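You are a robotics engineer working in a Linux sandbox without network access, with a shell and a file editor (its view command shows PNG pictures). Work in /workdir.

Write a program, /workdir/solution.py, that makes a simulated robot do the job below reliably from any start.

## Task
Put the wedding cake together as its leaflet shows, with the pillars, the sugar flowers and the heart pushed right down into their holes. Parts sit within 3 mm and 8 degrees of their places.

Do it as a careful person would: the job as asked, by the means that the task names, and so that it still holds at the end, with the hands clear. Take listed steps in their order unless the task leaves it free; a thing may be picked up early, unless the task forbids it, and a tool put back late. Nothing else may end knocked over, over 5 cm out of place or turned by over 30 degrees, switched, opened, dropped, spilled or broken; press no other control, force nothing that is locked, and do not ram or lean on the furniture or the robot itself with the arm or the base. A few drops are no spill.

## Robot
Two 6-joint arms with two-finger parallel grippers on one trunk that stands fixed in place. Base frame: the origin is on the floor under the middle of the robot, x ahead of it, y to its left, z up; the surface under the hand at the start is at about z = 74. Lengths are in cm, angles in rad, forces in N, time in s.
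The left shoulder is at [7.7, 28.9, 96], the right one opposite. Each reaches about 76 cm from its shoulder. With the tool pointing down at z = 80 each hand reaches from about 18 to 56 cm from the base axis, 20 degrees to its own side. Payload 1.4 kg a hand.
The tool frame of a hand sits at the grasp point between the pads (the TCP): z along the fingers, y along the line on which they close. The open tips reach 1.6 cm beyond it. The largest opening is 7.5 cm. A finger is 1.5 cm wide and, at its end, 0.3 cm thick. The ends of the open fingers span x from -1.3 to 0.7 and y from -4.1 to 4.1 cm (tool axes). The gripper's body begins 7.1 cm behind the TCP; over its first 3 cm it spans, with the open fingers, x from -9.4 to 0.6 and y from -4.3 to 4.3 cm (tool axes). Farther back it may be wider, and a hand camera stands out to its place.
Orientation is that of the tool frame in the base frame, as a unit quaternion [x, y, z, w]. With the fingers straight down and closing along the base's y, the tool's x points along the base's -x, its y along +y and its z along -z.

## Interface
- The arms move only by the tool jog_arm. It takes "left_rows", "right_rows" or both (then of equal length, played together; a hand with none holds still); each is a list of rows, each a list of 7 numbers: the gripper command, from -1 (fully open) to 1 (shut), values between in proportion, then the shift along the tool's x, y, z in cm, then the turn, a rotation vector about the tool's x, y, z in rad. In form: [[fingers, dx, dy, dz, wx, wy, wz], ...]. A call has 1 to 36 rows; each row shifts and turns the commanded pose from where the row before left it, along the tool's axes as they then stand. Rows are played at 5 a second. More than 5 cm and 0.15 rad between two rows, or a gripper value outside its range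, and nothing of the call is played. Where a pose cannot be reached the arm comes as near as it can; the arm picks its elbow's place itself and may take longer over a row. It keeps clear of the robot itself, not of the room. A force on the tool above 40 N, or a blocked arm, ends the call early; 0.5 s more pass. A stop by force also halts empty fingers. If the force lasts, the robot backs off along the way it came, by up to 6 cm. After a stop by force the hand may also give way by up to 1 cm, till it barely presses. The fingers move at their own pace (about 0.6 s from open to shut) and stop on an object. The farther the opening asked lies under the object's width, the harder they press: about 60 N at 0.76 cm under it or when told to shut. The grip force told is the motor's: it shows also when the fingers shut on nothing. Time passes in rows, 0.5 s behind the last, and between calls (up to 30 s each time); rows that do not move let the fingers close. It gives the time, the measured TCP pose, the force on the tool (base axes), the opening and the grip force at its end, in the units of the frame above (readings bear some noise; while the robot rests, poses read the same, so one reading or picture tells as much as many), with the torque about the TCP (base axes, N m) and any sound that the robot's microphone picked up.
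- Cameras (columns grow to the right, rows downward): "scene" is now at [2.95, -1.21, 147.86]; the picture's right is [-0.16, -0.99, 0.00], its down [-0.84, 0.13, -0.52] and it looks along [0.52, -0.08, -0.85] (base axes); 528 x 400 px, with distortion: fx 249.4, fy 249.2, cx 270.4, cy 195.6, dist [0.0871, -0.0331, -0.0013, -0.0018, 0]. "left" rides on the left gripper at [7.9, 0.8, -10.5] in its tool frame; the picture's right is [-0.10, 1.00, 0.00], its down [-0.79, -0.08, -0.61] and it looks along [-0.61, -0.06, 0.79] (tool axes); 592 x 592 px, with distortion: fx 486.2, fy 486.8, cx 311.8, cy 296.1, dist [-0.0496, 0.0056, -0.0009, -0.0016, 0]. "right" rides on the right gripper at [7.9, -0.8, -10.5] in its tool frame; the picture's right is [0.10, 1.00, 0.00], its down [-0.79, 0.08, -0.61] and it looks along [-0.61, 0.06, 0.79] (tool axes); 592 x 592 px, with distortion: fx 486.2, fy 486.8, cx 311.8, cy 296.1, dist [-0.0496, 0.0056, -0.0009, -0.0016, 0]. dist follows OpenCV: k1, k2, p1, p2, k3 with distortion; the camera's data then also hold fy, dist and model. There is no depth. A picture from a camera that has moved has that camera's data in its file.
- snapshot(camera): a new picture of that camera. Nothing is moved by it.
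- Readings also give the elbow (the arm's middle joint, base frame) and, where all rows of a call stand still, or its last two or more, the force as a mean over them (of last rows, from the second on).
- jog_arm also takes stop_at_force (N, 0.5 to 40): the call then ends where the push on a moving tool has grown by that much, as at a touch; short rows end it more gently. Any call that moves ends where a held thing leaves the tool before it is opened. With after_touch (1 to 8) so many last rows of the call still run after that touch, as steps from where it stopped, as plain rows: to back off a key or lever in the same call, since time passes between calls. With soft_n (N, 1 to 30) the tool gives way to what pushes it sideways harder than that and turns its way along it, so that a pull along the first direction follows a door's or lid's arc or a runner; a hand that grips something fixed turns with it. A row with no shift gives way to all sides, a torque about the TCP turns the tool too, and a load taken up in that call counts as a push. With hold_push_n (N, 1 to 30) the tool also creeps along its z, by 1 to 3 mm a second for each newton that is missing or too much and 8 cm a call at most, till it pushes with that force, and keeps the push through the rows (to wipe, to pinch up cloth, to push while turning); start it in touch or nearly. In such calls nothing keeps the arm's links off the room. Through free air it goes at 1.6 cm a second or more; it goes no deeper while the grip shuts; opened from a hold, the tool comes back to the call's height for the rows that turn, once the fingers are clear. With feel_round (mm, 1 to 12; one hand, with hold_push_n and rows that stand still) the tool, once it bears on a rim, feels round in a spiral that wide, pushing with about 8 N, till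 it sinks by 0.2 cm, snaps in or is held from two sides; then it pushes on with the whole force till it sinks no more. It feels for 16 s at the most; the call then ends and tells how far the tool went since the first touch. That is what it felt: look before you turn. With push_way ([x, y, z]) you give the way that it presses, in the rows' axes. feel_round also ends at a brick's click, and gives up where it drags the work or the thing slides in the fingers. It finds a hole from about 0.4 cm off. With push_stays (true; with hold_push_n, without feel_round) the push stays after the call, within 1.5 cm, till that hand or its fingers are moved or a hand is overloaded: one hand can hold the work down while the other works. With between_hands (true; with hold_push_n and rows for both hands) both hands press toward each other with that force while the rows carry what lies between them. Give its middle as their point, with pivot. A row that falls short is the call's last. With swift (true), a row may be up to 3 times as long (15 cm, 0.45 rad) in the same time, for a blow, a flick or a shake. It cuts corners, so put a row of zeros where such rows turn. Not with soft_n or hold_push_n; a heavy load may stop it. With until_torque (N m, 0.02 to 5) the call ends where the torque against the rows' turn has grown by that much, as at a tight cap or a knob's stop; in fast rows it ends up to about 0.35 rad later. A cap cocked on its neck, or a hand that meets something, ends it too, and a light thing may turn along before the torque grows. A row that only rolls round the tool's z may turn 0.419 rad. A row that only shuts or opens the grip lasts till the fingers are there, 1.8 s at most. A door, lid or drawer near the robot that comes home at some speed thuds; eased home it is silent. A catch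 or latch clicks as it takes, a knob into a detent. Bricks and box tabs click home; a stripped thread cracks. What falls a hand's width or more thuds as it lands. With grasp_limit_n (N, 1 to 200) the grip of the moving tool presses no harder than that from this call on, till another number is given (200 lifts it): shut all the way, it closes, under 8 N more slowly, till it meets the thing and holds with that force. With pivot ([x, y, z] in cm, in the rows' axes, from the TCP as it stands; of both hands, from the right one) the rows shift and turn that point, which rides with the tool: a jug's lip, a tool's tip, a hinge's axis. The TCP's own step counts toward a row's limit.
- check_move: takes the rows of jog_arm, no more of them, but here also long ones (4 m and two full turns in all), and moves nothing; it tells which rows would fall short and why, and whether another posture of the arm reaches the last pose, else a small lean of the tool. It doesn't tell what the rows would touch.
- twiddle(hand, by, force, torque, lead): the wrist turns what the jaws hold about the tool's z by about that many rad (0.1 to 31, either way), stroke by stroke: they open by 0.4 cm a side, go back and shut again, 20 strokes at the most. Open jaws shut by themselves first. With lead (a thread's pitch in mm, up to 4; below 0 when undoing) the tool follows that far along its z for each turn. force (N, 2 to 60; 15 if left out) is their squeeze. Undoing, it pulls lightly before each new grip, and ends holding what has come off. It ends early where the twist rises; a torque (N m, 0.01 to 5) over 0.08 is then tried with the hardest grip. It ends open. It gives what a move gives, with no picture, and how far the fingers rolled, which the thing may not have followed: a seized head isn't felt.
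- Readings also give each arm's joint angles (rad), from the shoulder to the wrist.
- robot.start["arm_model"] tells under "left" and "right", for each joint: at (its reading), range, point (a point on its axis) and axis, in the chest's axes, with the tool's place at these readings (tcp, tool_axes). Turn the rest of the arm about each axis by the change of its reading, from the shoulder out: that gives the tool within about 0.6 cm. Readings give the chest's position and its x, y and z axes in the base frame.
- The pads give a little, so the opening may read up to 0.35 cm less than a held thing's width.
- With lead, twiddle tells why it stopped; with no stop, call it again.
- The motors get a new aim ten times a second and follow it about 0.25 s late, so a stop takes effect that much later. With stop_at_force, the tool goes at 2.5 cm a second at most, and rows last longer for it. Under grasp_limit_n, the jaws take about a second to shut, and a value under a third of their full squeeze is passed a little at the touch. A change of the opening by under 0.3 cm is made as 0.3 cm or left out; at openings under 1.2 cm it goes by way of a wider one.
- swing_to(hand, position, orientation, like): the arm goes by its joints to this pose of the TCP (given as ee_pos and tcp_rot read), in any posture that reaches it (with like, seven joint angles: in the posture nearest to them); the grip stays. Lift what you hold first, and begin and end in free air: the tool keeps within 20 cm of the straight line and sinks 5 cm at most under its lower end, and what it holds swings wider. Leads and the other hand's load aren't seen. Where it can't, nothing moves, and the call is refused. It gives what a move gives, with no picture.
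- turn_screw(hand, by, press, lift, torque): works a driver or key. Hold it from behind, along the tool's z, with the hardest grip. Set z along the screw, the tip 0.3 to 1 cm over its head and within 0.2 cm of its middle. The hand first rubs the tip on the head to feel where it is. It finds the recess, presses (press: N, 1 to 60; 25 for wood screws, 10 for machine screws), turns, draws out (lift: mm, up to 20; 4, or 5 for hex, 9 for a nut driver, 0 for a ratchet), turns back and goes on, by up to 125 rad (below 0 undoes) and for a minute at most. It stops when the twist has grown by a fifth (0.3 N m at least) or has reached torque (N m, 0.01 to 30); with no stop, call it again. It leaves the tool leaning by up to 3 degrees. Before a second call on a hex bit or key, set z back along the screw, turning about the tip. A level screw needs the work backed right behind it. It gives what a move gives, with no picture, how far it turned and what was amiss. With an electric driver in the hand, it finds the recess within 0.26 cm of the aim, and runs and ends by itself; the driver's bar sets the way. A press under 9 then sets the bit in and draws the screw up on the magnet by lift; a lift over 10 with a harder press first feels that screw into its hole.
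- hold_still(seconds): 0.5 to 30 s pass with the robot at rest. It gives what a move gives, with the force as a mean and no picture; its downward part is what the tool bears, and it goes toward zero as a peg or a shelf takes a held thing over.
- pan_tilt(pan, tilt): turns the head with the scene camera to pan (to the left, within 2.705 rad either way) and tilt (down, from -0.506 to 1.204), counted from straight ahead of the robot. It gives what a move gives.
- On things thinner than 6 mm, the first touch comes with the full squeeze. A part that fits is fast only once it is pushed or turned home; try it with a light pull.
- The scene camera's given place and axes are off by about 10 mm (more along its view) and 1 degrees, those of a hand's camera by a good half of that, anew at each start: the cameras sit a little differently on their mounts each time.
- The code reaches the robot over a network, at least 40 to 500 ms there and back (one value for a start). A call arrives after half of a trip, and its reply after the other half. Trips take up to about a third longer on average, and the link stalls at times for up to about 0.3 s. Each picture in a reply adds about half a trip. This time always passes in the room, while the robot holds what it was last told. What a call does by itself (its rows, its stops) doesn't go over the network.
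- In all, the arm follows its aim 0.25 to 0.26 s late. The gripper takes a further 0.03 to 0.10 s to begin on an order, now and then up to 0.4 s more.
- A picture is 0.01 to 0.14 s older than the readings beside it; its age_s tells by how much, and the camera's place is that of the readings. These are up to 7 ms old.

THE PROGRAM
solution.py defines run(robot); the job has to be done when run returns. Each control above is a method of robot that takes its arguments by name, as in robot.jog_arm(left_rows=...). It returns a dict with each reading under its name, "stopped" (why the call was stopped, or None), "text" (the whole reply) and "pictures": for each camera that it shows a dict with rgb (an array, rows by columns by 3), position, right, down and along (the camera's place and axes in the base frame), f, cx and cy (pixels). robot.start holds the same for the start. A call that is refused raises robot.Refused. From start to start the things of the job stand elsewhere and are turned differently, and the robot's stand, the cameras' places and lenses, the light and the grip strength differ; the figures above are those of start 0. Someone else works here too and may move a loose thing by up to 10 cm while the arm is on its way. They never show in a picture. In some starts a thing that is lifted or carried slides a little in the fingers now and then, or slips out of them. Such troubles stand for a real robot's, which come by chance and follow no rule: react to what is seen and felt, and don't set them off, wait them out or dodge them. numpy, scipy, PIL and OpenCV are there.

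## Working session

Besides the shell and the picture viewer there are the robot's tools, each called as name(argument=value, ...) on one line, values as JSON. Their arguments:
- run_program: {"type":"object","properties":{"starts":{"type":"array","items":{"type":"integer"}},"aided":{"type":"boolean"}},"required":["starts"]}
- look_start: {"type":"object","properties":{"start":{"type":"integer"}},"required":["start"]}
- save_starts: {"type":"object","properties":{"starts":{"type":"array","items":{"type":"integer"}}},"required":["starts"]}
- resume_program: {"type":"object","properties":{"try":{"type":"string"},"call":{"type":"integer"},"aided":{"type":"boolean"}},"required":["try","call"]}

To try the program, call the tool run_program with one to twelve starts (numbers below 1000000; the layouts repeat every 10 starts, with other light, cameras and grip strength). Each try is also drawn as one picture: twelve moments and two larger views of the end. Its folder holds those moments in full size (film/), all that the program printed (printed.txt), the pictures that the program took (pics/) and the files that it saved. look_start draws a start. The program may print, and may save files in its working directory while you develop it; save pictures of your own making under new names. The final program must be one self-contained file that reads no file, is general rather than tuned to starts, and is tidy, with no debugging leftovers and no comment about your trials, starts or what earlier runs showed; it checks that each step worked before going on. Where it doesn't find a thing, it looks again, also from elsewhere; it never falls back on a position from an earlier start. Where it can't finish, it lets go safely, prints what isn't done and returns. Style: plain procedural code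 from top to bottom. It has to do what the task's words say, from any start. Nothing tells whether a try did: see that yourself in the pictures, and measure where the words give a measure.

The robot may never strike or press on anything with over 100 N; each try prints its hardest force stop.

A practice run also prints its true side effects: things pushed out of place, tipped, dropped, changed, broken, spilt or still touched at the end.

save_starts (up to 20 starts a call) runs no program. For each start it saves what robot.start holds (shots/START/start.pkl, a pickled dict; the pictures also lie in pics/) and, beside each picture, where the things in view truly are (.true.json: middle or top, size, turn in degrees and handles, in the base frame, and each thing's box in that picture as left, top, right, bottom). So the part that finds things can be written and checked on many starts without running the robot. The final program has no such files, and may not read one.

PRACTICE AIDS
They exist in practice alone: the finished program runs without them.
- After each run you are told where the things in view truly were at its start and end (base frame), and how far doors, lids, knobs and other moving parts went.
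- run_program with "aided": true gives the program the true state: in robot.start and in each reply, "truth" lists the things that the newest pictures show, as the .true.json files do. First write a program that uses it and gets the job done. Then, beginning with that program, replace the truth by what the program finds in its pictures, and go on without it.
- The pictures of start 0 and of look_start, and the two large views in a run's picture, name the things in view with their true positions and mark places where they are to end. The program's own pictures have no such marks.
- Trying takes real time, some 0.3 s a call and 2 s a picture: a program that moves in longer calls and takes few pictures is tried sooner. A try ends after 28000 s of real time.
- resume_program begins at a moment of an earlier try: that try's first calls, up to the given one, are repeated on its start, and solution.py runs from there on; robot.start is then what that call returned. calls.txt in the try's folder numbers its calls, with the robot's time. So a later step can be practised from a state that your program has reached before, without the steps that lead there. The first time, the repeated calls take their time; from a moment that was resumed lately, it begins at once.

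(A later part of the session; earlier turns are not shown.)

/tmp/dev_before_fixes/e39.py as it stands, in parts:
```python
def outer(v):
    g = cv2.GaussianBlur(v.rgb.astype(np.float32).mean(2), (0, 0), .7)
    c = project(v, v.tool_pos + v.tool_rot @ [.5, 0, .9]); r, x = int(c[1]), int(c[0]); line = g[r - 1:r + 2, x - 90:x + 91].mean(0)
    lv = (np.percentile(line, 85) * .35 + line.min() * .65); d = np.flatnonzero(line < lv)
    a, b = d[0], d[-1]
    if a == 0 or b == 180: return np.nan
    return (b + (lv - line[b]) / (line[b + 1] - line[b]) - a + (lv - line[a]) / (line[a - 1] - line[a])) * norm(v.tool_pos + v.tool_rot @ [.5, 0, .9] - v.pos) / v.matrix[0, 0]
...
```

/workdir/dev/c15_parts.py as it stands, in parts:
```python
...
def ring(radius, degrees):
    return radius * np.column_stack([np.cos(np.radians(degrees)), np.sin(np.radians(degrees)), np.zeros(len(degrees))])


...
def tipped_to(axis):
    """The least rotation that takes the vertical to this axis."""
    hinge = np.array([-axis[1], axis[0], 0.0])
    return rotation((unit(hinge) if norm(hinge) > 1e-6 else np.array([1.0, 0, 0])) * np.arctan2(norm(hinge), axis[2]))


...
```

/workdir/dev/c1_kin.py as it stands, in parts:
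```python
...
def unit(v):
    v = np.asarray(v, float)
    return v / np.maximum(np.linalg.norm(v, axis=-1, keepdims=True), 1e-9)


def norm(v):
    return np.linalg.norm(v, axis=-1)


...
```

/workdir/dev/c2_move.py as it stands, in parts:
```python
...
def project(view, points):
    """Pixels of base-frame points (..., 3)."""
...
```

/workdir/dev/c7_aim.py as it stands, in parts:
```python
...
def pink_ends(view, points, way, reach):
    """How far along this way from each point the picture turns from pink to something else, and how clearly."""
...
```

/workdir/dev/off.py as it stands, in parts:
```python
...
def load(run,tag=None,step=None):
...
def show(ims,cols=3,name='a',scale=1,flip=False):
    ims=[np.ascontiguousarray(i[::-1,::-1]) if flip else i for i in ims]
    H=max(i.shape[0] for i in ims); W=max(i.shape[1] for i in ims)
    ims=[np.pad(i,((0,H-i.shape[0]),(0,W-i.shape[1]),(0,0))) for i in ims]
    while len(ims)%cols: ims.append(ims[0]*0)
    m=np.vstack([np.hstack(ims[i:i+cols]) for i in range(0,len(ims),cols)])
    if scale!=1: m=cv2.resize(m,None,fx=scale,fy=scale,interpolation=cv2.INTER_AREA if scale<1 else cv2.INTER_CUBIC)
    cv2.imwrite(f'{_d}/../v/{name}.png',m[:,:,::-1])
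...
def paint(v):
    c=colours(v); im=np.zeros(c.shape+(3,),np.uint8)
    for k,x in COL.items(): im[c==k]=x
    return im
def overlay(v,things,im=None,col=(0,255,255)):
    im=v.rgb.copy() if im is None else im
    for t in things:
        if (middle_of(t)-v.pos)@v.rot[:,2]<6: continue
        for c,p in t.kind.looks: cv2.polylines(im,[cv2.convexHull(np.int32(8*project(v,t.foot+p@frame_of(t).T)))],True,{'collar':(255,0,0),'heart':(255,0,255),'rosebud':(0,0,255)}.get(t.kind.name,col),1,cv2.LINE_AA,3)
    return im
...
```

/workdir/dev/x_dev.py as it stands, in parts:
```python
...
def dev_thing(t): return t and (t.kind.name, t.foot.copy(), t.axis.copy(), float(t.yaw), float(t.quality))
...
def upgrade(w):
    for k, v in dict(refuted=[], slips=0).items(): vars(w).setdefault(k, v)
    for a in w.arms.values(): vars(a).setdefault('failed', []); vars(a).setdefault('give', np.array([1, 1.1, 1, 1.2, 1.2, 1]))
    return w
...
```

```bash
cd /workdir; cat dev/c85_seat.py; cat dev/off.py
```

```text
# ---------------------------------------------------------------- aiming a held part at its seat

HOVER = 1.1


def carried(world, arm, foot, axis):
    """The tool's pose in which its load has this foot and axis, and the yaw of its seat if that matters."""
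    thing = held(arm)
    period = 2 * np.pi / thing.kind.turns
    off = (thing.yaw - world.cake[2] + period / 2) % period - period / 2
    rot = tipped_to(axis) @ turn(2, thing.yaw - off * (period > 1)) @ arm.load.frame.T
    return foot - rot @ arm.load.foot, rot


def in_the_open(world, point, eyes):
    """How widely the lines of sight from these places to the point pass the parts on the cake."""
    way = point + unit(eyes - point)[..., None, :] * np.arange(1.0, 16, 0.5)[:, None]
    return distance_to(solids_of(world, [thing for thing in world.things if thing.seated]), way).min(-1)


def come_over(world, arm, seat):
    """Bring the held part upright over its seat. Tells whether it got there."""
    load = arm.load
    rots = turn(2, world.cake[2] + np.linspace(0, 2 * np.pi, load.kind.turns, endpoint=False)) @ load.frame.T
    hover = seat.point + 1.5 * UP
    scores = seat_scores(world, arm, seat, load.foot, rots) \
        + 0.6 * np.clip(in_the_open(world, hover, hover + rots @ (arm.cam_pos - load.foot)) - 0.8, -1, 0)
    park(world, other_arm(world, arm))
    best = travel_to_best(world, arm, joints_for(arm, seat.point + 2.4 * UP - rots @ load.foot, rots), scores)
    say('  over', best is not None and (scores[best], np.degrees(np.arctan2(*rots[best, 1::-1, 2]))), 't', world.reply['time_s'])  #D
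    load.known, load.anchored, load.swags_seen, world.watching = np.eye(3), False, False, False
    return best is not None and holds(arm)


def in_picture(arm, q, points):
    """The share of the points that the arm's camera shows, clear of its fingers, in each of these postures."""
    pos, rot = true_pose(arm, q)
    local = ((points - pos[:, None]) @ rot - arm.cam_pos) @ arm.cam_rot
    x, y = np.abs(local[..., 0] / local[..., 2]), local[..., 1] / local[..., 2]
    return ((x < 0.52) & (y > -0.55) & ((y < -0.17) | (x < 0.18) & (y < 0.15))).mean(1)


def watch(world, arm, seat):
    """Bring the other hand's camera to where it best adds to what is known of the load's place."""
    watcher, (height, radius) = other_arm(world, arm), seat.kind.edge[-1]
    watcher.grip = -1.0
    target = seat.point + 0.5 * UP
    q, rays, distances = viewpoints(world, watcher, target, 18 + radius, 34 + radius)
    doubt = np.einsum("ni,ij,nj->n", rays, arm.load.known, rays) ** -0.5
    points = np.vstack([seat.marks, seat.point + turned((HOVER, radius), (HOVER + height, radius))])
    room = np.minimum(open_view(world, watcher, target, rays), open_view(world, watcher, target + UP, rays) + 0.3)
    scores = np.interp(room, (-2, 0.45, 1.3), (-12, 2, 3)) - 0.07 * distances + 0.5 * ease_of(q) \
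        - 3 * np.abs(rays[:, 2] + seat.steepness) - np.log(doubt / doubt.min(initial=9)) + 4 * in_picture(watcher, q, points) - 3
    middles, radii = arm_balls(arm, arm.q, arm.gap)
    in_the_way = between_arms(arm_balls(watcher, q, 7.5), (middles - (seat.travel + 2) * UP, radii)) < 5.5
    behind = target + rays * (TABLE_Z + 1 - target[2] - HOVER) / rays[:, 2:] + HOVER * UP
    scores -= 4 * in_the_way + (distance_to(world.fixtures["leaflet"], behind) < 0.9)
    for ray in arm.load.rays:
        scores -= 1.5 * np.exp(-(norm(rays - ray) / 0.4) ** 2)
    best = travel_to_best(world, watcher, q, scores)
    say('  watch', best is not None and (rays[best], distances[best], scores[best]), 't', world.reply['time_s'])  #D
    world.watching, world.view_shift = best is not None, None
    arm.load.rays += [rays[best]] if world.watching else []


def blur(load, by):
    """The load's place has become less sure by so much."""
    load.known = np.linalg.inv(np.linalg.inv(load.known) + by ** 2 * np.eye(3))


def doubt_of(load):
    return np.linalg.eigvalsh(np.linalg.inv(load.known)[:2, :2])[1] ** 0.5


def learn(arm, ways, amounts, errors):
    """Take in that the load's foot lies by these amounts farther along these directions than was thought."""
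    ways = ways / errors[:, None]
    arm.load.known = arm.load.known + ways.T @ ways
    arm.load.foot = arm.load.foot + np.linalg.solve(arm.load.known, ways.T @ (amounts / errors)) @ arm.rot


def hides(thing, view, point):
    """Whether the thing's lower end comes between the camera and the point."""
    height, radius = thing.kind.edge[-1]
    local = (point + np.outer(np.arange(0, 15, 0.2), unit(view.pos - point)) - thing.foot) @ frame_of(thing)
    return ((norm(local[:, :2]) < radius) & (local[:, 2] > thing.kind.edge[0][0] - 0.15) & (local[:, 2] < height)).any()


def sight(world, arm, eye, seat, reach):
    """Measure the held part against the holes at its seat in one picture. Gives how far off it was thought to be."""
    load, thing = arm.load, held(arm)
    if eye is arm and load.kind not in TIERS and in_the_open(world, thing.foot + 0.4 * UP, arm.pos + arm.rot @ arm.cam_pos) < 0.3:
        say('    sight hidden')  #D
        return 0.0
    view = look(world, eye)
    if eye is arm and load.kind is MIDDLE_TIER:
        off = held_turn(thing, view)
        keep(view, 'yaw', thing=dev_thing(thing), squash=thing.squash); say('    turn', off and np.degrees(off), 'yaw', np.degrees(thing.yaw + (off or 0)), dev_truth(world, thing))  #D
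        load.frame = load.frame @ turn(2, off * (abs(off) > 0.12 or not load.swags_seen))
        return 0.0
    error = None if eye is arm else world.view_shift
    if error is None:
        error = hole_shift(view, [mark for mark in seat.marks if not hides(thing, view, mark)], seat.width, 0.9)
    if error is not None:
        view.pos, load.anchored = view.pos + error, True
        if eye is not arm:
            world.view_shift = error
    shift, axis, clarity = (trace_ribbon if load.kind in TIERS else trace)(view, thing, reach)
    keep(view, 'sight', guess=dev_thing(thing), squash=thing.squash, fit=(thing.foot + shift, axis), marks=seat.marks, width=seat.width, reach=reach, anchored=error is not None)  #D
    if clarity > 0.1 and (error is not None or reach > 0.9):
        ray = unit(thing.foot - view.pos)
        side = unit(np.cross(axis, ray))
        ways = np.array([side, np.cross(ray, side)])
        learn(arm, ways, ways @ shift, np.array([0.03, 0.05 + 0.03 * load.kind.edge[-1][1]]) + 0.22 * (error is None))
        share = 0.5 if eye is arm and reach < 0.9 else 0.8
        load.frame = rotation(share * np.cross(thing.axis, axis) @ arm.rot) @ load.frame
        if load.kind is MIDDLE_TIER:
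            off = swag_turn(Record(**dict(vars(thing), foot=thing.foot + shift, axis=axis)), view)
            say('    swag', DEV.swag, 'yaw', np.degrees(thing.yaw) + DEV.swag[0], 'cake', np.degrees(world.cake[2]), dev_truth(world, thing))  #D
            if off is not None:
                load.frame, load.swags_seen = load.frame @ turn(2, off * (0.6 if load.swags_seen else 1)), True
    say('    sight', eye.name[0], error, float(clarity), 'moved', shift, 'tip', held(arm).foot - seat.point, 'axis', held(arm).axis)  #D
    return norm(held(arm).foot - thing.foot)


def measure(world, arm, seat, reach, viewpoints_left):
    """Measure the held part with both hands' cameras, from further viewpoints while it is in doubt or seems far off.

    Gives the last correction.
    """
    correction = sight(world, arm, arm, seat, reach)
    for moves in range(viewpoints_left + 1):
        if moves or not world.watching:
            watch(world, arm, seat)
        if world.watching:
            correction = sight(world, arm, other_arm(world, arm), seat, reach)
        if correction > 0.8 and moves < viewpoints_left:
            reach = 1.0
            blur(arm.load, 0.6)
            sight(world, arm, arm, seat, reach)
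        elif doubt_of(arm.load) < 0.1:
            break
    return correction


def sinking_way(arm):
    """Where the load's foot goes for each cm that it rises when only the shoulder turns."""
    lever = levers(arm, arm.load.foot)[:, 1]
    return lever / lever[2]


def sink(world, arm, z, press):
    """Lower the load's foot to this height and press on a little, by the shoulder alone so that it keeps its aim."""
    lead, lever = (arm.trail * strain(arm, arm.q))[1], levers(arm, arm.load.foot)[2, 1]
    far_enough = arm.q[1] - (held(arm).foot[2] - z) / lever
    for extra in (0.0, 0.4, 0.8, 1.2):
        depth = held(arm).foot[2] - z + press + extra
        step = -depth / lever
        shares = np.append(np.linspace(0, 1, int(abs(depth) / 0.55) + 3)[1:], [1, 1])
        play(world, arm, arm.q + np.outer(np.append(step * shares + lead, step), np.eye(6)[1]))
        say('   sink', extra, held(arm).foot[2] - z, (far_enough - arm.q[1]) * lever, arm.force)  #D
        if held(arm).foot[2] < z + 0.12 or extra and arm.q[1] > far_enough:
            break


def aim(world, arm, seat, landing, axis):
    """Hold the part so that it will sink to this place with this axis. Tells whether it is known to be there."""
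    load, correction = arm.load, 0.0
    slide(world, arm, *carried(world, arm, landing + (HOVER + 0.6) * sinking_way(arm), axis), 0.25)
    blur(load, 0.2)
    for step in range(8):
        correction = measure(world, arm, seat, 1.0 if doubt_of(load) > 0.3 or correction > 0.6 else 0.5, 2 if step < 3 else 0)
        foot = held(arm).foot
        goal = landing + sinking_way(arm) * np.clip(foot[2] - landing[2], HOVER - 0.3, HOVER + 0.3)
        pos, rot = carried(world, arm, goal, axis)
        twist = rotvec(rot @ arm.rot.T)
        say('   aim', step, 'miss', foot - goal, 'twist', twist, 'doubt', doubt_of(load), dev_truth(world, held(arm)))  #D
        if not holds(arm) or step and not load.anchored:
            return False
        if norm(twist[:2]) > 0.2 and clearance(world, arm, joints_for(arm, pos, rot), arm.gap) < 0.3:
            return False
        if step < 4 and norm(twist / [0.06, 0.06, 0.008 * load.kind.turns]) > 1:
            slide(world, arm, pos, rot, 0.25)
            blur(load, 0.12 + 0.5 * norm(twist))
        elif norm(foot - goal) < 0.08 + 0.01 * step and correction < 0.3:
            break
        else:
            nudge(world, arm, load.foot, landing + sinking_way(arm) * HOVER, 0.05, 0.25, 3)
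            blur(load, 0.04 + correction / 2)
    return doubt_of(load) < 0.3 and norm(foot - goal) < 0.3


# ---------------------------------------------------------------- putting a part in its seat

def lower(world, arm, foot):
    slide(world, arm, foot - arm.rot @ arm.load.foot, arm.rot, 0.15, touching=True)


def push_home(world, arm, seat):
    """Push the part down, harder each time, till it is as deep as it should be."""
    bottom = seat.point - seat.travel * UP
    for beyond in (0.5,) if seat.kind is COLLAR else (0.5, 1.2, 2.5):
        lower(world, arm, bottom - beyond * UP)
        say('  push', held(arm).foot - bottom, arm.force, arm.gap, dev_truth(world, make_thing(seat.kind, bottom)))  #D
        if held(arm).foot[2] < bottom[2] + 0.2:
            break


def fit_stem(world, arm, seat, point):
    """Put a stem or a pillar into its hole. Tells whether it went in."""
    if not aim(world, arm, seat, point, UP):
        return False
    sink(world, arm, point[2], 0.45)
    lower(world, arm, point - 1.3 * UP)
    say('  probe', held(arm).foot - seat.point, arm.force, dev_truth(world, held(arm)))  #D
    if held(arm).foot[2] > point[2] - 0.6:
        return False
    push_home(world, arm, seat)
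    return True


def fit_collar(world, arm, seat, point):
    """Hook a collar's low edge beside the pillar's top, swing it against the pillar and tip it down over it."""
    low = arm.side * unit(levers(arm, arm.load.foot)[:, 0])
    slanted = unit(UP + 0.25 * low)
    if not aim(world, arm, seat, point + 0.3 * low - 0.07 * unit(arm.rot[:, 2] * [1, 1, 0]), slanted):
        return False
    sink(world, arm, point[2] - 0.1, 0.35)
    say('  sunk', held(arm).foot - seat.point, dev_truth(world, make_thing(COLLAR, seat.point)))  #D
    lever, lead = levers(arm, arm.load.foot), arm.trail * strain(arm, arm.q)
    swing, drop = -arm.side * (0.9 / norm(lever[:, 0]) + lead[0]), -0.6 / lever[2, 1] + lead[1]
    shares = np.clip(np.arange(1, 10)[:, None] / [4, 3] - [0, 1.5], 0, 1)
    play(world, arm, arm.q + shares * [swing, drop] @ np.eye(2, 6))
    glide(world, arm, [joints_for(arm, *carried(world, arm, point - push * low - depth * UP, axis))
                       for push, depth, axis in ((0.4, 0.7, slanted), (0.3, 1.1, UP), (0.0, 1.3, UP))], 0.15, touching=True)
    say('  tipped', held(arm).foot - seat.point, arm.force, dev_truth(world, held(arm)))  #D
    if held(arm).foot[2] > point[2] - 0.6:
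        return False
    push_home(world, arm, seat)
    return True


def fit_middle_tier(world, arm, seat, point):
    """Slant the tier and put two pegs into their pillars, then let it tip level between loosened fingers."""
    low, watcher = low_side(world, arm.rot), other_arm(world, arm)
    slanted = unit(UP + SLANT * low)
    landing = point + 2.3 * (low - norm(held(arm).squash @ arm.rot[:, 1]) * tipped_to(slanted) @ low)
    tipping = 1.7 * (point - arm.base) * [1, 1, 0] / norm(point - arm.base) ** 2  # what the sinking adds to its axis
    if not aim(world, arm, seat, landing, unit(slanted - tipping)):
        return False
    T = lambda s: (keep(look(world, other_arm(world, arm)), 'tier'), say('  ', s, held(arm).foot - landing, held(arm).axis - slanted, arm.force, arm.gap, dev_truth(world, make_thing(MIDDLE_TIER, seat.point - UP))))  #D
    sink(world, arm, landing[2] - 0.65, 0.15)
    T('sunk')  #D
    blur(arm.load, 0.15)
    sight(world, arm, watcher, seat, 0.5)
    depth = landing[2] - held(arm).foot[2]
    aside = held(arm).foot - landing + depth * sinking_way(arm)
    say('   check', depth, aside, held(arm).axis - slanted)  #D
    if depth < 0.45 or norm(aside) > 0.4 or norm(held(arm).axis - slanted) > 0.08:
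        return False
    pos, rot, arm.weight = arm.pos, arm.rot, 0.0
    leaning_on = arm.q + joints_for(arm, pos + low, rot) - joints_for(arm, pos, rot)
    play(world, arm, [leaning_on])
    T('preload')  #D
    arm.grip = 1 - 1.45 / 3.75
    play(world, arm, [leaning_on] * 14)
    T('caged')  #D
    for way in (1.9, 2.5, 3.1):
        slide(world, arm, pos - way * low, rot, 0.15, touching=True)
        view = look(world, watcher)
        view.pos = view.pos + (0 if world.view_shift is None else world.view_shift)
        axis = trace_ribbon(view, make_thing(MIDDLE_TIER, seat.point - 0.9 * UP), 1.2)[1]
        T(('level', axis))  #D
        if axis @ low < 0.05:
            break
    load = arm.load
    dowel = load.foot + load.kind.grip * load.frame[:, 2]
    load.frame = arm.rot.T @ tipped_to(axis) @ turn(2, held(arm).yaw)
    load.foot = dowel - load.kind.grip * load.frame[:, 2]
    return True


def fit_top_tier(world, arm, seat, point):
    """Bring the top tier's hole right onto the end of the dowel. Once let go, it slides down by itself."""
    if not aim(world, arm, seat, seat.point, UP):
        return False
    sink(world, arm, seat.point[2] + 0.1, 0.05)
    keep(look(world, other_arm(world, arm)), 'tier'); say('  sunk', held(arm).foot - seat.point, arm.force, dev_truth(world, make_thing(TOP_TIER, seat.point)))  #D
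    return norm((held(arm).foot - seat.point)[:2]) < 0.17 + 0.4 * norm(point - seat.point)


def shows_ribbon(view, tier):
    """Whether the picture shows pink where the tier's ribbon faces the camera."""
    height, radius = tier.kind.ribbon
    facing = np.degrees(np.arctan2(*(view.pos - tier.foot)[1::-1]))
    points = tier.foot + ring(radius, facing + np.linspace(-50, 50, 15)) + (height - np.array([0.4, 0.7, 1.0]))[:, None, None] * UP
    return sample(view, points, colours(view) & (PINK | RED) > 0).mean() > 0.3


def shows_in_place(view, thing, slack):
    """Whether the picture shows the part upright in its place, at most so much too high."""
    if thing.kind.holes:
        holes, width = thing.foot + thing.kind.holes[0] @ frame_of(thing).T, thing.kind.holes[1]
        errors = [hole_shift(view, [hole], width, 1.2) for hole in holes]
        level = all(error is not None for error in errors) and np.ptp(errors, axis=0).max() < 0.35
        say('  holes', errors)  #D
        shift = -np.mean(errors, 0) if level else None
        if level and thing.kind is TOP_TIER and not shows_ribbon(view, make_thing(TOP_TIER, thing.foot + shift)):
            shift = None
    else:
        shift, quality, _ = match(view, thing, 1.2)
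        say('  quality', quality, _)  #D
        shift = shift if quality > 0.25 else None
    keep(view, 'sits', thing=dev_thing(thing)); say('  SITS', shift, dev_truth(DEV, thing))  #D
    return shift is not None and shift[2] < slack and norm(shift) < (0.5 if thing.kind is MIDDLE_TIER else 0.9)


def sits(world, arm, thing):
    """Whether the part is seen to be down in its place: by the other hand's camera, or else from further sides."""
    watcher = other_arm(world, arm)
    if world.watching and world.view_shift is not None:
        view = look(world, watcher)
        view.pos = view.pos + world.view_shift
        if shows_in_place(view, thing, 0.3):
            return True
    arm.grip, steepness = -1.0, 0.7 if thing.kind is MIDDLE_TIER else 0.4
    return any(shows_in_place(view, thing, 0.4) for eye in (watcher, arm, watcher)
               for view in look_round(world, eye, grip_point(thing), 20 + thing.kind.spot[1], 2, thing, steepness))


def take_back(world, arm, thing, rot):
    """Take a part that doesn't sit right where it was let go, the pads square to it. Tells whether the hand holds it."""
    closing = unit(rot[:, 1] - thing.axis * (rot[:, 1] @ thing.axis))
    rot = rotation(np.cross(rot[:, 1], closing)) @ rot
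    world.things.append(thing)
    return thing.kind is MIDDLE_TIER and grip(world, arm, thing, rot) or grip(world, arm, thing, rot, in_sight=False)


def put(world, arm, seat):
    """Put the held part in its seat, trying a little to the side if it won't go. Tells whether it sits there."""
    kind = seat.kind
    fit = {COLLAR.name: fit_collar, MIDDLE_TIER.name: fit_middle_tier, TOP_TIER.name: fit_top_tier}.get(kind.name, fit_stem)
    if not come_over(world, arm, seat):
        return False
    for attempt in range(7):
        entered = fit(world, arm, seat, seat.point + ring(0.1 * attempt ** 0.5 * (attempt > 1), [137.5 * attempt])[0])
        say('  TRY', attempt, held(arm).foot - seat.point, 'IN' if entered else 'out', arm.gap, 't', world.reply['time_s'])  #D
        if entered:
            left, rot = held(arm), arm.rot
            let_go(world, arm, 2.5 if kind is MIDDLE_TIER else 1.0)
            thing = make_thing(kind, seat.point - kind.depth * UP, UP, world.cake[2])
            world.things.append(thing)
            thing.seated = sits(world, arm, thing)
            if thing.seated:
                return True
            forget(world, thing)
            say('  TAKE BACK')  #D
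            if not (take_back(world, arm, left, rot) and come_over(world, arm, seat)):
                return False
        elif not (holds(arm) and arm.load.anchored) or held(arm).axis[2] < 0.95 and not come_over(world, arm, seat):
            return False
        else:
            world.watching = False
        blur(arm.load, 0.4)
    return False
import sys,pickle,os
_d=os.path.dirname(os.path.abspath(__file__))
import glob as _g
for _f in [_d+'/c1_kin.py',_d+'/c15_parts.py']+sorted(_g.glob(_d+'/c[2-9]*_*.py'),key=lambda f:f.replace('_','!'))+[_d+'/x_dev.py']: exec(compile(open(_f).read(),_f,'exec'))
np.set_printoptions(precision=2,suppress=True,linewidth=200)
_st=pickle.load(open(_d+'/../shots/0/start.pkl','rb'))
def records(run):
    f=open(f'{_d}/../runs/{run}/log.pkl','rb')
    while True:
        try: d=pickle.load(f)
        except EOFError: return
        yield from d if isinstance(d,list) else [d]
def load(run,tag=None,step=None):
    out=[]
    for d in records(run):
        if tag and d['tag'] not in tag.split() or step is not None and d['step'] not in np.atleast_1d(step): continue
        v=Record(**d); v.rgb=cv2.imdecode(v.png,1)
        if 'step' in d: v.rgb=np.ascontiguousarray(v.rgb[...,::-1])
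        v.arm=None; v.colours=None
        if v.hand: v.arm=make_arm(_st,v.hand); set_errors(v.arm,v.errors); v.arm.table_colour=getattr(v,'table',None)
        out.append(v)
    return out
def show(ims,cols=3,name='a',scale=1,flip=False):
    ims=[np.ascontiguousarray(i[::-1,::-1]) if flip else i for i in ims]
    H=max(i.shape[0] for i in ims); W=max(i.shape[1] for i in ims)
    ims=[np.pad(i,((0,H-i.shape[0]),(0,W-i.shape[1]),(0,0))) for i in ims]
    while len(ims)%cols: ims.append(ims[0]*0)
    m=np.vstack([np.hstack(ims[i:i+cols]) for i in range(0,len(ims),cols)])
    if scale!=1: m=cv2.resize(m,None,fx=scale,fy=scale,interpolation=cv2.INTER_AREA if scale<1 else cv2.INTER_CUBIC)
    cv2.imwrite(f'{_d}/../v/{name}.png',m[:,:,::-1])
RUNS=['032_start%d'%s for s in (20,21,22,23,24)]+['031_start15']+['032_start%d'%s for s in (26,27,28,29)]
def scene(run):
    V=load(run); a,b,cake=pickle.load(open(f'{_d}/../runs/{run}/cal2.pkl','rb')); T=[]
    for v in V[1:]: set_errors(v.arm,a if v.hand=='left' else b); place_view(v)
    for v in V:
        for t in v.truth or []:
            if not any(u['name']==t['name'] and norm(np.subtract(u['centre'],t['centre']))<.5 for u in T): T.append(dict(t))
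    c=[t for t in T if t['name']=='bottom cake tier'][0]; a=cake[2]-np.radians(c['yaw']+90); c0=np.array([*c['centre'][:2],0])
    for t in T: t['p']=turn(2,a)@(t['centre']-c0)+[*cake[:2],0]; t['a']=np.radians(t['yaw'])+a
    return V[1:],cake,T,V[0]
import json
def pic_views(run, arms):
    out=[]; last={}
    for f in sorted(_g.glob(f'{_d}/../runs/{run}/pics/*.png')):
        h=f.split('_')[-1][:-4]
        if h=='scene' or '/000_' in f: continue
        d=json.load(open(f[:-4]+'.json')); arm=arms[h]
        v=Record(arm=arm,file=f,rgb=cv2.imread(f)[:,:,::-1],dist=np.array(d['dist'],float),matrix=np.array([[d['f'],0,d['cx']],[0,d['fy'],d['cy']],[0,0,1]]),pos=np.array(d['position']),rot=np.column_stack([d['right'],d['down'],d['along']]),gap=7.5)
        rot=v.rot@arm.mount_rot.T; v.q=nominal_joints(arm,v.pos-rot@arm.mount_pos,rot); v.heading=np.sign(v.q-last.get(h,v.q)); last[h]=v.q; place_view(v); out.append(v)
    return out

def world_of(run):
    V,cake,T,H=scene(run)
    for h in HANDS:
        vs=[v for v in V if v.hand==h]; tc=table_colour(vs,cake)
        for v in vs: v.arm.table_colour=tc
    w=Record(cake=cake,things=[],fixtures=dict(cake=[(*cake[:2],0,0,0,9.9,82.2),(*cake[:2],0,0,0,12,75.2)]),random=np.random.default_rng(0))
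    return w,V,T
COL={1:(40,90,50),2:(80,120,255),4:(255,255,255),8:(170,110,50),16:(0,255,0),32:(255,230,0),64:(255,100,200),128:(255,0,0),256:(30,30,30),0:(0,0,80)}
def paint(v):
    c=colours(v); im=np.zeros(c.shape+(3,),np.uint8)
    for k,x in COL.items(): im[c==k]=x
    return im
def overlay(v,things,im=None,col=(0,255,255)):
    im=v.rgb.copy() if im is None else im
    for t in things:
        if (middle_of(t)-v.pos)@v.rot[:,2]<6: continue
        for c,p in t.kind.looks: cv2.polylines(im,[cv2.convexHull(np.int32(8*project(v,t.foot+p@frame_of(t).T)))],True,{'collar':(255,0,0),'heart':(255,0,255),'rosebud':(0,0,255)}.get(t.kind.name,col),1,cv2.LINE_AA,3)
    return im
def layout(i):
    d=pickle.load(open(_d+'/layouts.pkl','rb'))[i]; K={k.name:k for k in KINDS}
    w=Record(cake=d['cake'],fixtures=d['fixtures'],things=[make_thing(K[n],f,a,y) for n,f,a,y in d['things']],random=np.random.default_rng(0),arms={h:make_arm(_st,h) for h in HANDS},T=d['T'])
    for a,e in zip(w.arms.values(),d['errors']):
        set_errors(a,e); a.q=np.array([0.75*a.side,-0.3,1.6,1.4,0,0]); a.gap=7.5; a.pos,a.rot=true_pose(a,a.q)
    return upgrade(w)
def plan_picture(w,S=5):
    im=np.full((62*S,130*S,3),230,np.uint8); P=lambda p:(int((65-p[1])*S),int((80-p[0])*S))
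    for name,ss in w.fixtures.items():
        for x,y,yaw,l,wd,r,top in ss:
            if r: cv2.circle(im,P((x,y)),int(r*S),(120,120,120),1)
            else: cv2.polylines(im,[np.int32([P(np.array([x,y,0])+turn(2,yaw)@[a*l,b*wd,0]) for a,b in ((1,1),(1,-1),(-1,-1),(-1,1))])],True,(120,120,120),1)
    C={'middle tier':(200,150,150),'top tier':(200,150,150),'pillar':(0,0,0),'heart':(255,0,255),'collar':(200,150,0),'large rose':(255,0,0),'rose':(255,100,160),'rosebud':(0,150,0)}
    for t in w.things:
        m=middle_of(t); cv2.circle(im,P(m),int(t.kind.spot[1]*S),C[t.kind.name],-1 if t.axis[2]>.95 else 2); cv2.line(im,P(m),P(t.foot),(0,0,0),2)
        if t.axis[2]<.95: cv2.putText(im,'%d'%np.degrees(np.arccos(t.axis[2].clip(-1,1))),P(m+[2,-1.5,0]),0,.4,(0,0,200))
    for a in w.arms.values():
        cv2.circle(im,P(a.base),int(59.7*S),(150,200,255),1)
    return im

DEV.f=sys.stdout
def th(d): return make_thing(next(k for k in KINDS if k.name==d[0]),d[1],d[2],d[3])
def crop(v,p,half=3.,size=240,im=None):
    """upright crop round a point"""
    c=project(v,p); u=project(v,p+.1*(UP-unit(p-v.pos)*unit(p-v.pos)[2]))-c; u=unit(u); r=np.array([-u[1],u[0]]); s=half*v.matrix[0,0]/((p-v.pos)@v.rot[:,2])/(size/2)
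    M=np.column_stack([r*s,-u*s,c-r*s*size/2+u*s*size/2]); return cv2.warpAffine(v.rgb if im is None else im,M,(size,size),flags=cv2.INTER_LINEAR|cv2.WARP_INVERSE_MAP),cv2.invertAffineTransform(M)
def mark(im,M,v,pts,col,line=False):
    P=project(v,np.atleast_2d(pts))@M[:,:2].T+M[:,2]
    if line: cv2.polylines(im,[np.int32(8*P)],False,col,1,cv2.LINE_AA,3)
    else:
        for p in P: cv2.circle(im,tuple(np.int32(8*p)),12,col,-1,cv2.LINE_AA,3)
def sights(V,size=200):
    out=[]
    for v in V:
        t=th(v.guess); r=t.kind.edge[-1][1]; im,M=crop(v,t.foot+.2*UP,2.2+1.1*r,size); mark(im,M,v,v.marks,(0,255,0) if v.anchored else (255,0,255))
        f=th(v.guess); f.foot=v.fit[0]; f.squash=getattr(v,'squash',np.eye(3)); P=(project(v,f.foot+(ring(f.kind.ribbon[1],np.arange(0,360,6))+f.kind.ribbon[0]*UP)@(f.squash@tipped_to(v.fit[1])).T) if f.kind.ribbon else outline_of(v,f,f.foot,v.fit[1])[0][::2])@M[:,:2].T+M[:,2]
        for p in P: cv2.circle(im,tuple(np.int32(8*p)),5,(255,0,0),-1,cv2.LINE_AA,3)
        cv2.putText(im,'%d%s'%(v.step,v.hand[0]),(2,12),0,.45,(0,0,255)); out.append(im)
    return out
def fits(V,size=200):
    out=[]
    for v in V:
        t=th(v.thing); im,M=crop(v,middle_of(t),2.5+t.kind.spot[1]*1.2+2*(t.kind is PILLAR),size)
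        for c,p in t.kind.looks: cv2.polylines(im,[cv2.convexHull(np.int32(8*(project(v,t.foot+p@frame_of(t).T)@M[:,:2].T+M[:,2])))],True,(0,255,255),1,cv2.LINE_AA,3)
        cv2.putText(im,'%d%s %s %.2f'%(v.step,v.hand[0],v.tag,v.thing[4]),(2,12),0,.45,(255,255,0)); out.append(im)
    return out
```

```bash
cd /workdir; dev/o <<'E'
V=load('069_start51','sight',13)
for i,v in enumerate(V):
    t=th(v.guess); t.squash=v.squash
    view=v
    tier=t; reach=v.reach
    (height, radius), axis = tier.kind.ribbon, tier.axis
    middle = tier.foot + height * axis
    ray = unit(middle - view.pos)
    side = unit(np.cross(axis, ray))
    for _ in range(3):
        frame = tier.squash @ tipped_to(axis)
        eye = np.linalg.solve(frame, view.pos - middle)
        angles = np.arctan2(eye[1], eye[0]) + np.arccos(min(radius / norm(eye[:2]), 0.9)) * np.linspace(-1, 1, 41)
        arc = ring(radius, np.degrees(angles)) @ frame.T
        rises, clear = pink_ends(view, middle + arc[3:-3], axis, reach)
        design = np.column_stack([np.ones(35), -arc[3:-3]])
        fit = least_squares(lambda x: np.append((design @ x - rises) * (clear > 0.7), 1.5 * x[1:]), np.zeros(4), loss="soft_l1", f_scale=0.04).x
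        middle, axis = middle + fit[0] * axis, unit(axis + fit[1:])
        ends = [pink_ends(view, middle + end - np.outer(np.linspace(0.25, 0.65, 5), axis), np.sign(end @ side) * side, reach) for end in arc[[0, -1]]]
        widening = [np.median(offsets) for offsets, _ in ends]
        middle = middle + side * np.sign(arc[0] @ side) * (widening[0] - widening[1]) / 2
    print(i,v.hand,reach,'ray',ray,'clear %.2f'%np.median(clear),[round(float(np.median(d)),2) for _,d in ends],np.array(widening), project(view,middle+arc[[0,-1]]).round())
S=[v for v in V][:6]
show([v.rgb for v in S[::2]]+[paint(v) for v in S[::2]],3,scale=.6)
E
```

```text
0 right 1.0 ray [ 0.62  0.78 -0.04] clear 0.97 [-0.0, 0.63] [-0.01 -0.11] [[409.  75.]
 [380. 300.]]
1 right 1.0 ray [-0.18  0.98 -0.02] clear 0.97 [0.97, 0.48] [0.51 0.51] [[353. 292.]
 [156. 254.]]
2 right 1.0 ray [ 0.96  0.27 -0.12] clear 0.77 [-0.0, -0.0] [-0.01 -0.01] [[453.  86.]
 [388. 308.]]
3 right 1.0 ray [ 0.96  0.26 -0.12] clear 0.69 [-0.0, -0.0] [-0.01 -0.01] [[451.  91.]
 [386. 312.]]
4 right 1.0 ray [ 0.26  0.96 -0.1 ] clear 0.96 [-0.0, 0.72] [-0.01 -0.16] [[429. 104.]
 [350. 269.]]
5 right 1.0 ray [ 0.99 -0.13 -0.1 ] clear 0.61 [-0.0, -0.0] [-0.01 -0.01] [[470. 118.]
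 [315. 255.]]
6 right 1.0 ray [ 0.99 -0.12 -0.11] clear 0.64 [0.24, -0.0] [-0.24 -0.01] [[464. 111.]
 [313. 251.]]
7 right 1.0 ray [-0.27  0.96 -0.07] clear 0.97 [0.97, 0.96] [-0.26 -0.29] [[432. 219.]
 [253. 263.]]
8 right 1.0 ray [ 0.83  0.56 -0.01] clear 0.96 [-0.0, 0.36] [-0.01 -0.06] [[441.  56.]
 [402. 302.]]
9 right 1.0 ray [ 0.83  0.56 -0.03] clear 0.96 [-0.0, 0.13] [-0.01 -0.01] [[433.  58.]
 [397. 301.]]
10 right 1.0 ray [ 0.83  0.55 -0.01] clear 0.97 [-0.0, 0.28] [-0.01 -0.01] [[438.  65.]
 [404. 305.]]
11 right 1.0 ray [ 0.99 -0.09 -0.09] clear 0.69 [-0.0, -0.0] [-0.01 -0.01] [[439.  67.]
 [360. 308.]]
12 right 1.0 ray [ 0.41  0.61 -0.68] clear 0.72 [-0.0, -0.0] [-0.01 -0.01] [[330. 212.]
 [190. 161.]]
13 right 1.0 ray [ 0.44  0.9  -0.02] clear 0.97 [0.28, 0.97] [-0.81 -0.19] [[444.  79.]
 [431. 304.]]
14 right 1.0 ray [ 0.44  0.9  -0.04] clear 0.97 [-0.0, 0.84] [-0.01 -0.11] [[434.  71.]
 [417. 293.]]
15 right 1.0 ray [-0.2   0.71 -0.67] clear 0.94 [-0.0, -0.0] [-0.01 -0.01] [[409. 177.]
 [248. 145.]]
16 right 1.0 ray [0.8  0.58 0.16] clear 0.94 [0.8, 0.97] [-0.66 -0.74] [[378. 243.]
 [155. 229.]]
17 right 1.0 ray [0.8  0.58 0.16] clear 0.95 [0.6, 0.97] [-0.74 -0.71] [[380. 242.]
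 [156. 228.]]
18 right 1.0 ray [-0.35  0.93  0.13] clear 0.95 [-0.0, -0.0] [-0.01 -0.01] [[373. 281.]
 [198. 196.]]
19 right 1.0 ray [ 0.96 -0.26 -0.11] clear 0.90 [0.57, -0.0] [ 0.04 -0.01] [[380. 156.]
 [214. 243.]]
20 right 1.0 ray [0.24 0.97 0.01] clear 0.97 [0.95, 0.97] [-0.36 -0.39] [[494. 127.]
 [403. 325.]]
21 right 1.0 ray [-0.39  0.91 -0.12] clear 0.97 [0.96, 0.97] [-0.11 -0.11] [[365. 266.]
 [165. 220.]]
22 right 0.5 ray [-0.39  0.9  -0.16] clear 0.97 [0.96, 0.94] [-0.06 -0.04] [[379. 251.]
 [182. 204.]]
23 right 0.5 ray [0.87 0.49 0.05] clear 0.96 [-0.0, 0.92] [-0.01 -0.09] [[468.  74.]
 [371. 306.]]
24 right 0.5 ray [ 0.41  0.65 -0.64] clear 0.08 [-0.0, -0.0] [-0.01 -0.01] [[375. 189.]
 [240. 125.]]
25 right 0.5 ray [ 0.41  0.65 -0.64] clear 0.37 [-0.0, -0.0] [-0.01 -0.01] [[377. 187.]
 [238. 129.]]
26 right 0.5 ray [-0.24  0.72 -0.65] clear 0.95 [-0.0, -0.0] [-0.01 -0.01] [[423. 200.]
 [264. 143.]]
27 right 0.5 ray [ 0.63  0.3  -0.72] clear -0.00 [-0.0, -0.0] [-0.01 -0.01] [[344.  70.]
 [311. 225.]]
28 right 0.5 ray [ 0.63  0.3  -0.72] clear -0.00 [-0.0, -0.0] [-0.01 -0.01] [[347.  71.]
 [313. 226.]]
29 right 0.5 ray [ 0.63  0.3  -0.72] clear -0.00 [-0.0, -0.0] [-0.01 -0.01] [[346.  71.]
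 [313. 226.]]
30 right 0.5 ray [ 0.61  0.3  -0.74] clear -0.00 [-0.0, -0.0] [-0.01 -0.01] [[334.  65.]
 [297. 216.]]
```

View /workdir/v/a.png

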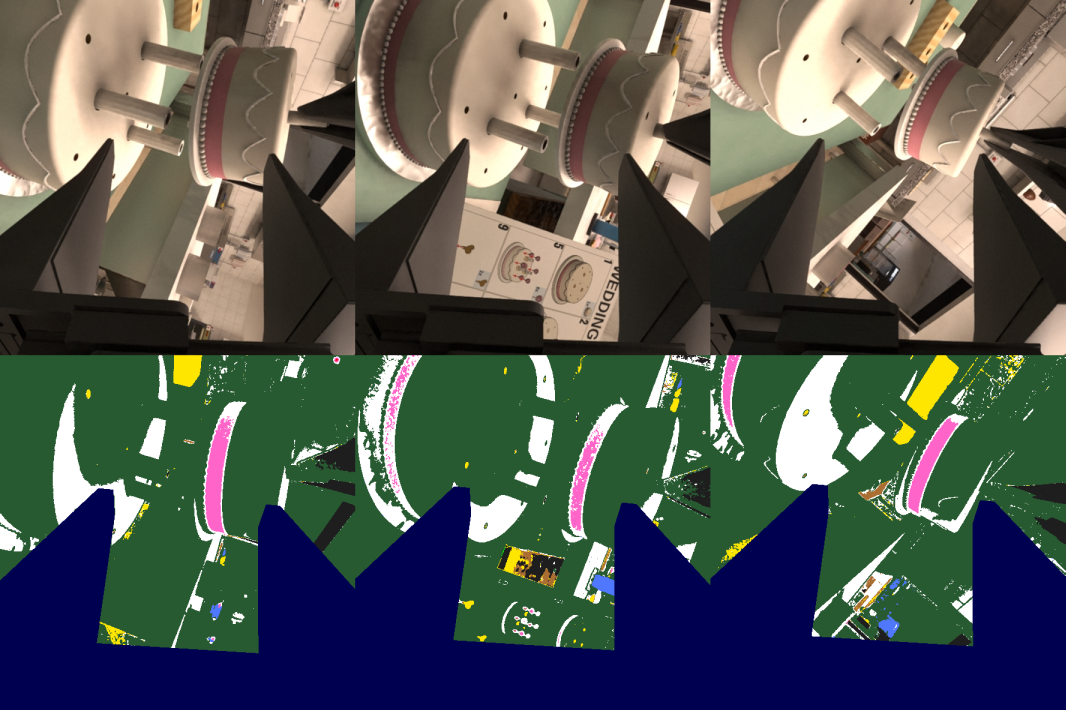

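```bash
cd /workdir; W=170 dev/st 066_start82 17 xxxx 14; dev/o <<'E'
V=load('066_start82','inspect',17)
show([overlay(v,[th(v.thing)]) for v in V[:3]],3,scale=.6)
w=Record(**Un(open('runs/066_start82/w17.pkl','rb')).load()[0]); upgrade(w)
print(w.fixtures['block'], w.cake)
for t in w.things:
    if not t.seated: print(dev_thing(t))
E
```

```text
=== CHECKPOINT 17 call 1047 t 2106.30 cpu 134.58
FETCH rosebud [40.38 -4.69 93.40] left:[-9.30 -9.10 1.40 1.20 1.00 .90 .80 .70] right:[-9.30 1.10 1.40 1.30 1.10 .90 .90 .80]
  back off right -9.00 [2.59 2.87 3.33 3.90 4.57 5.12]
  inspect right (rosebud [29.49 -34.38 74.58] [-.34 .92 .19] 0.00 0.57) was [27.80 -31.43 77.18] 
  plan -7.00 2 False t 2129.10
  inspect right (rosebud [29.41 -34.29 74.53] [-.30 .93 .21] 0.00 0.65) was [28.41 -31.43 75.20] 
  plan -7.01 2 False t 2142.30
  inspect right (rosebud [29.45 -34.25 74.59] [-.30 .93 .19] 0.00 0.64) was [28.44 -31.31 75.19] 
  plan -7.03 2 False t 2155.40
  inspect right (rosebud [29.47 -34.23 74.63] [-.37 .91 .18] 0.00 0.63) was [28.48 -31.26 75.19] 
  plan -7.03 2 False t 2166.90
  inspect right (rosebud [29.34 -34.26 74.53] [-.30 .93 .21] 0.00 0.66) was [28.29 -31.31 75.20] 
  plan -7.01 2 False t 2180.40
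  inspect right (rosebud [29.38 -34.33 74.49] [-.30 .93 .23] 0.00 0.67) was [28.38 -31.28 75.20] 
[(np.float64(38.28227092119759), np.float64(-32.68657310283274), np.float64(1.3322676295501878e-15), 8.5, 10.5, 0, 77.2)] [44.88 -4.69  0.  ]
('heart', array([ 43.94, -35.04,  75.57]), array([0., 0., 1.]), 0.0, 0.8235069467007345)
('rosebud', array([ 27.8 , -31.43,  73.98]), array([0., 0., 1.]), 0.0, 0.3587309297539566)
```

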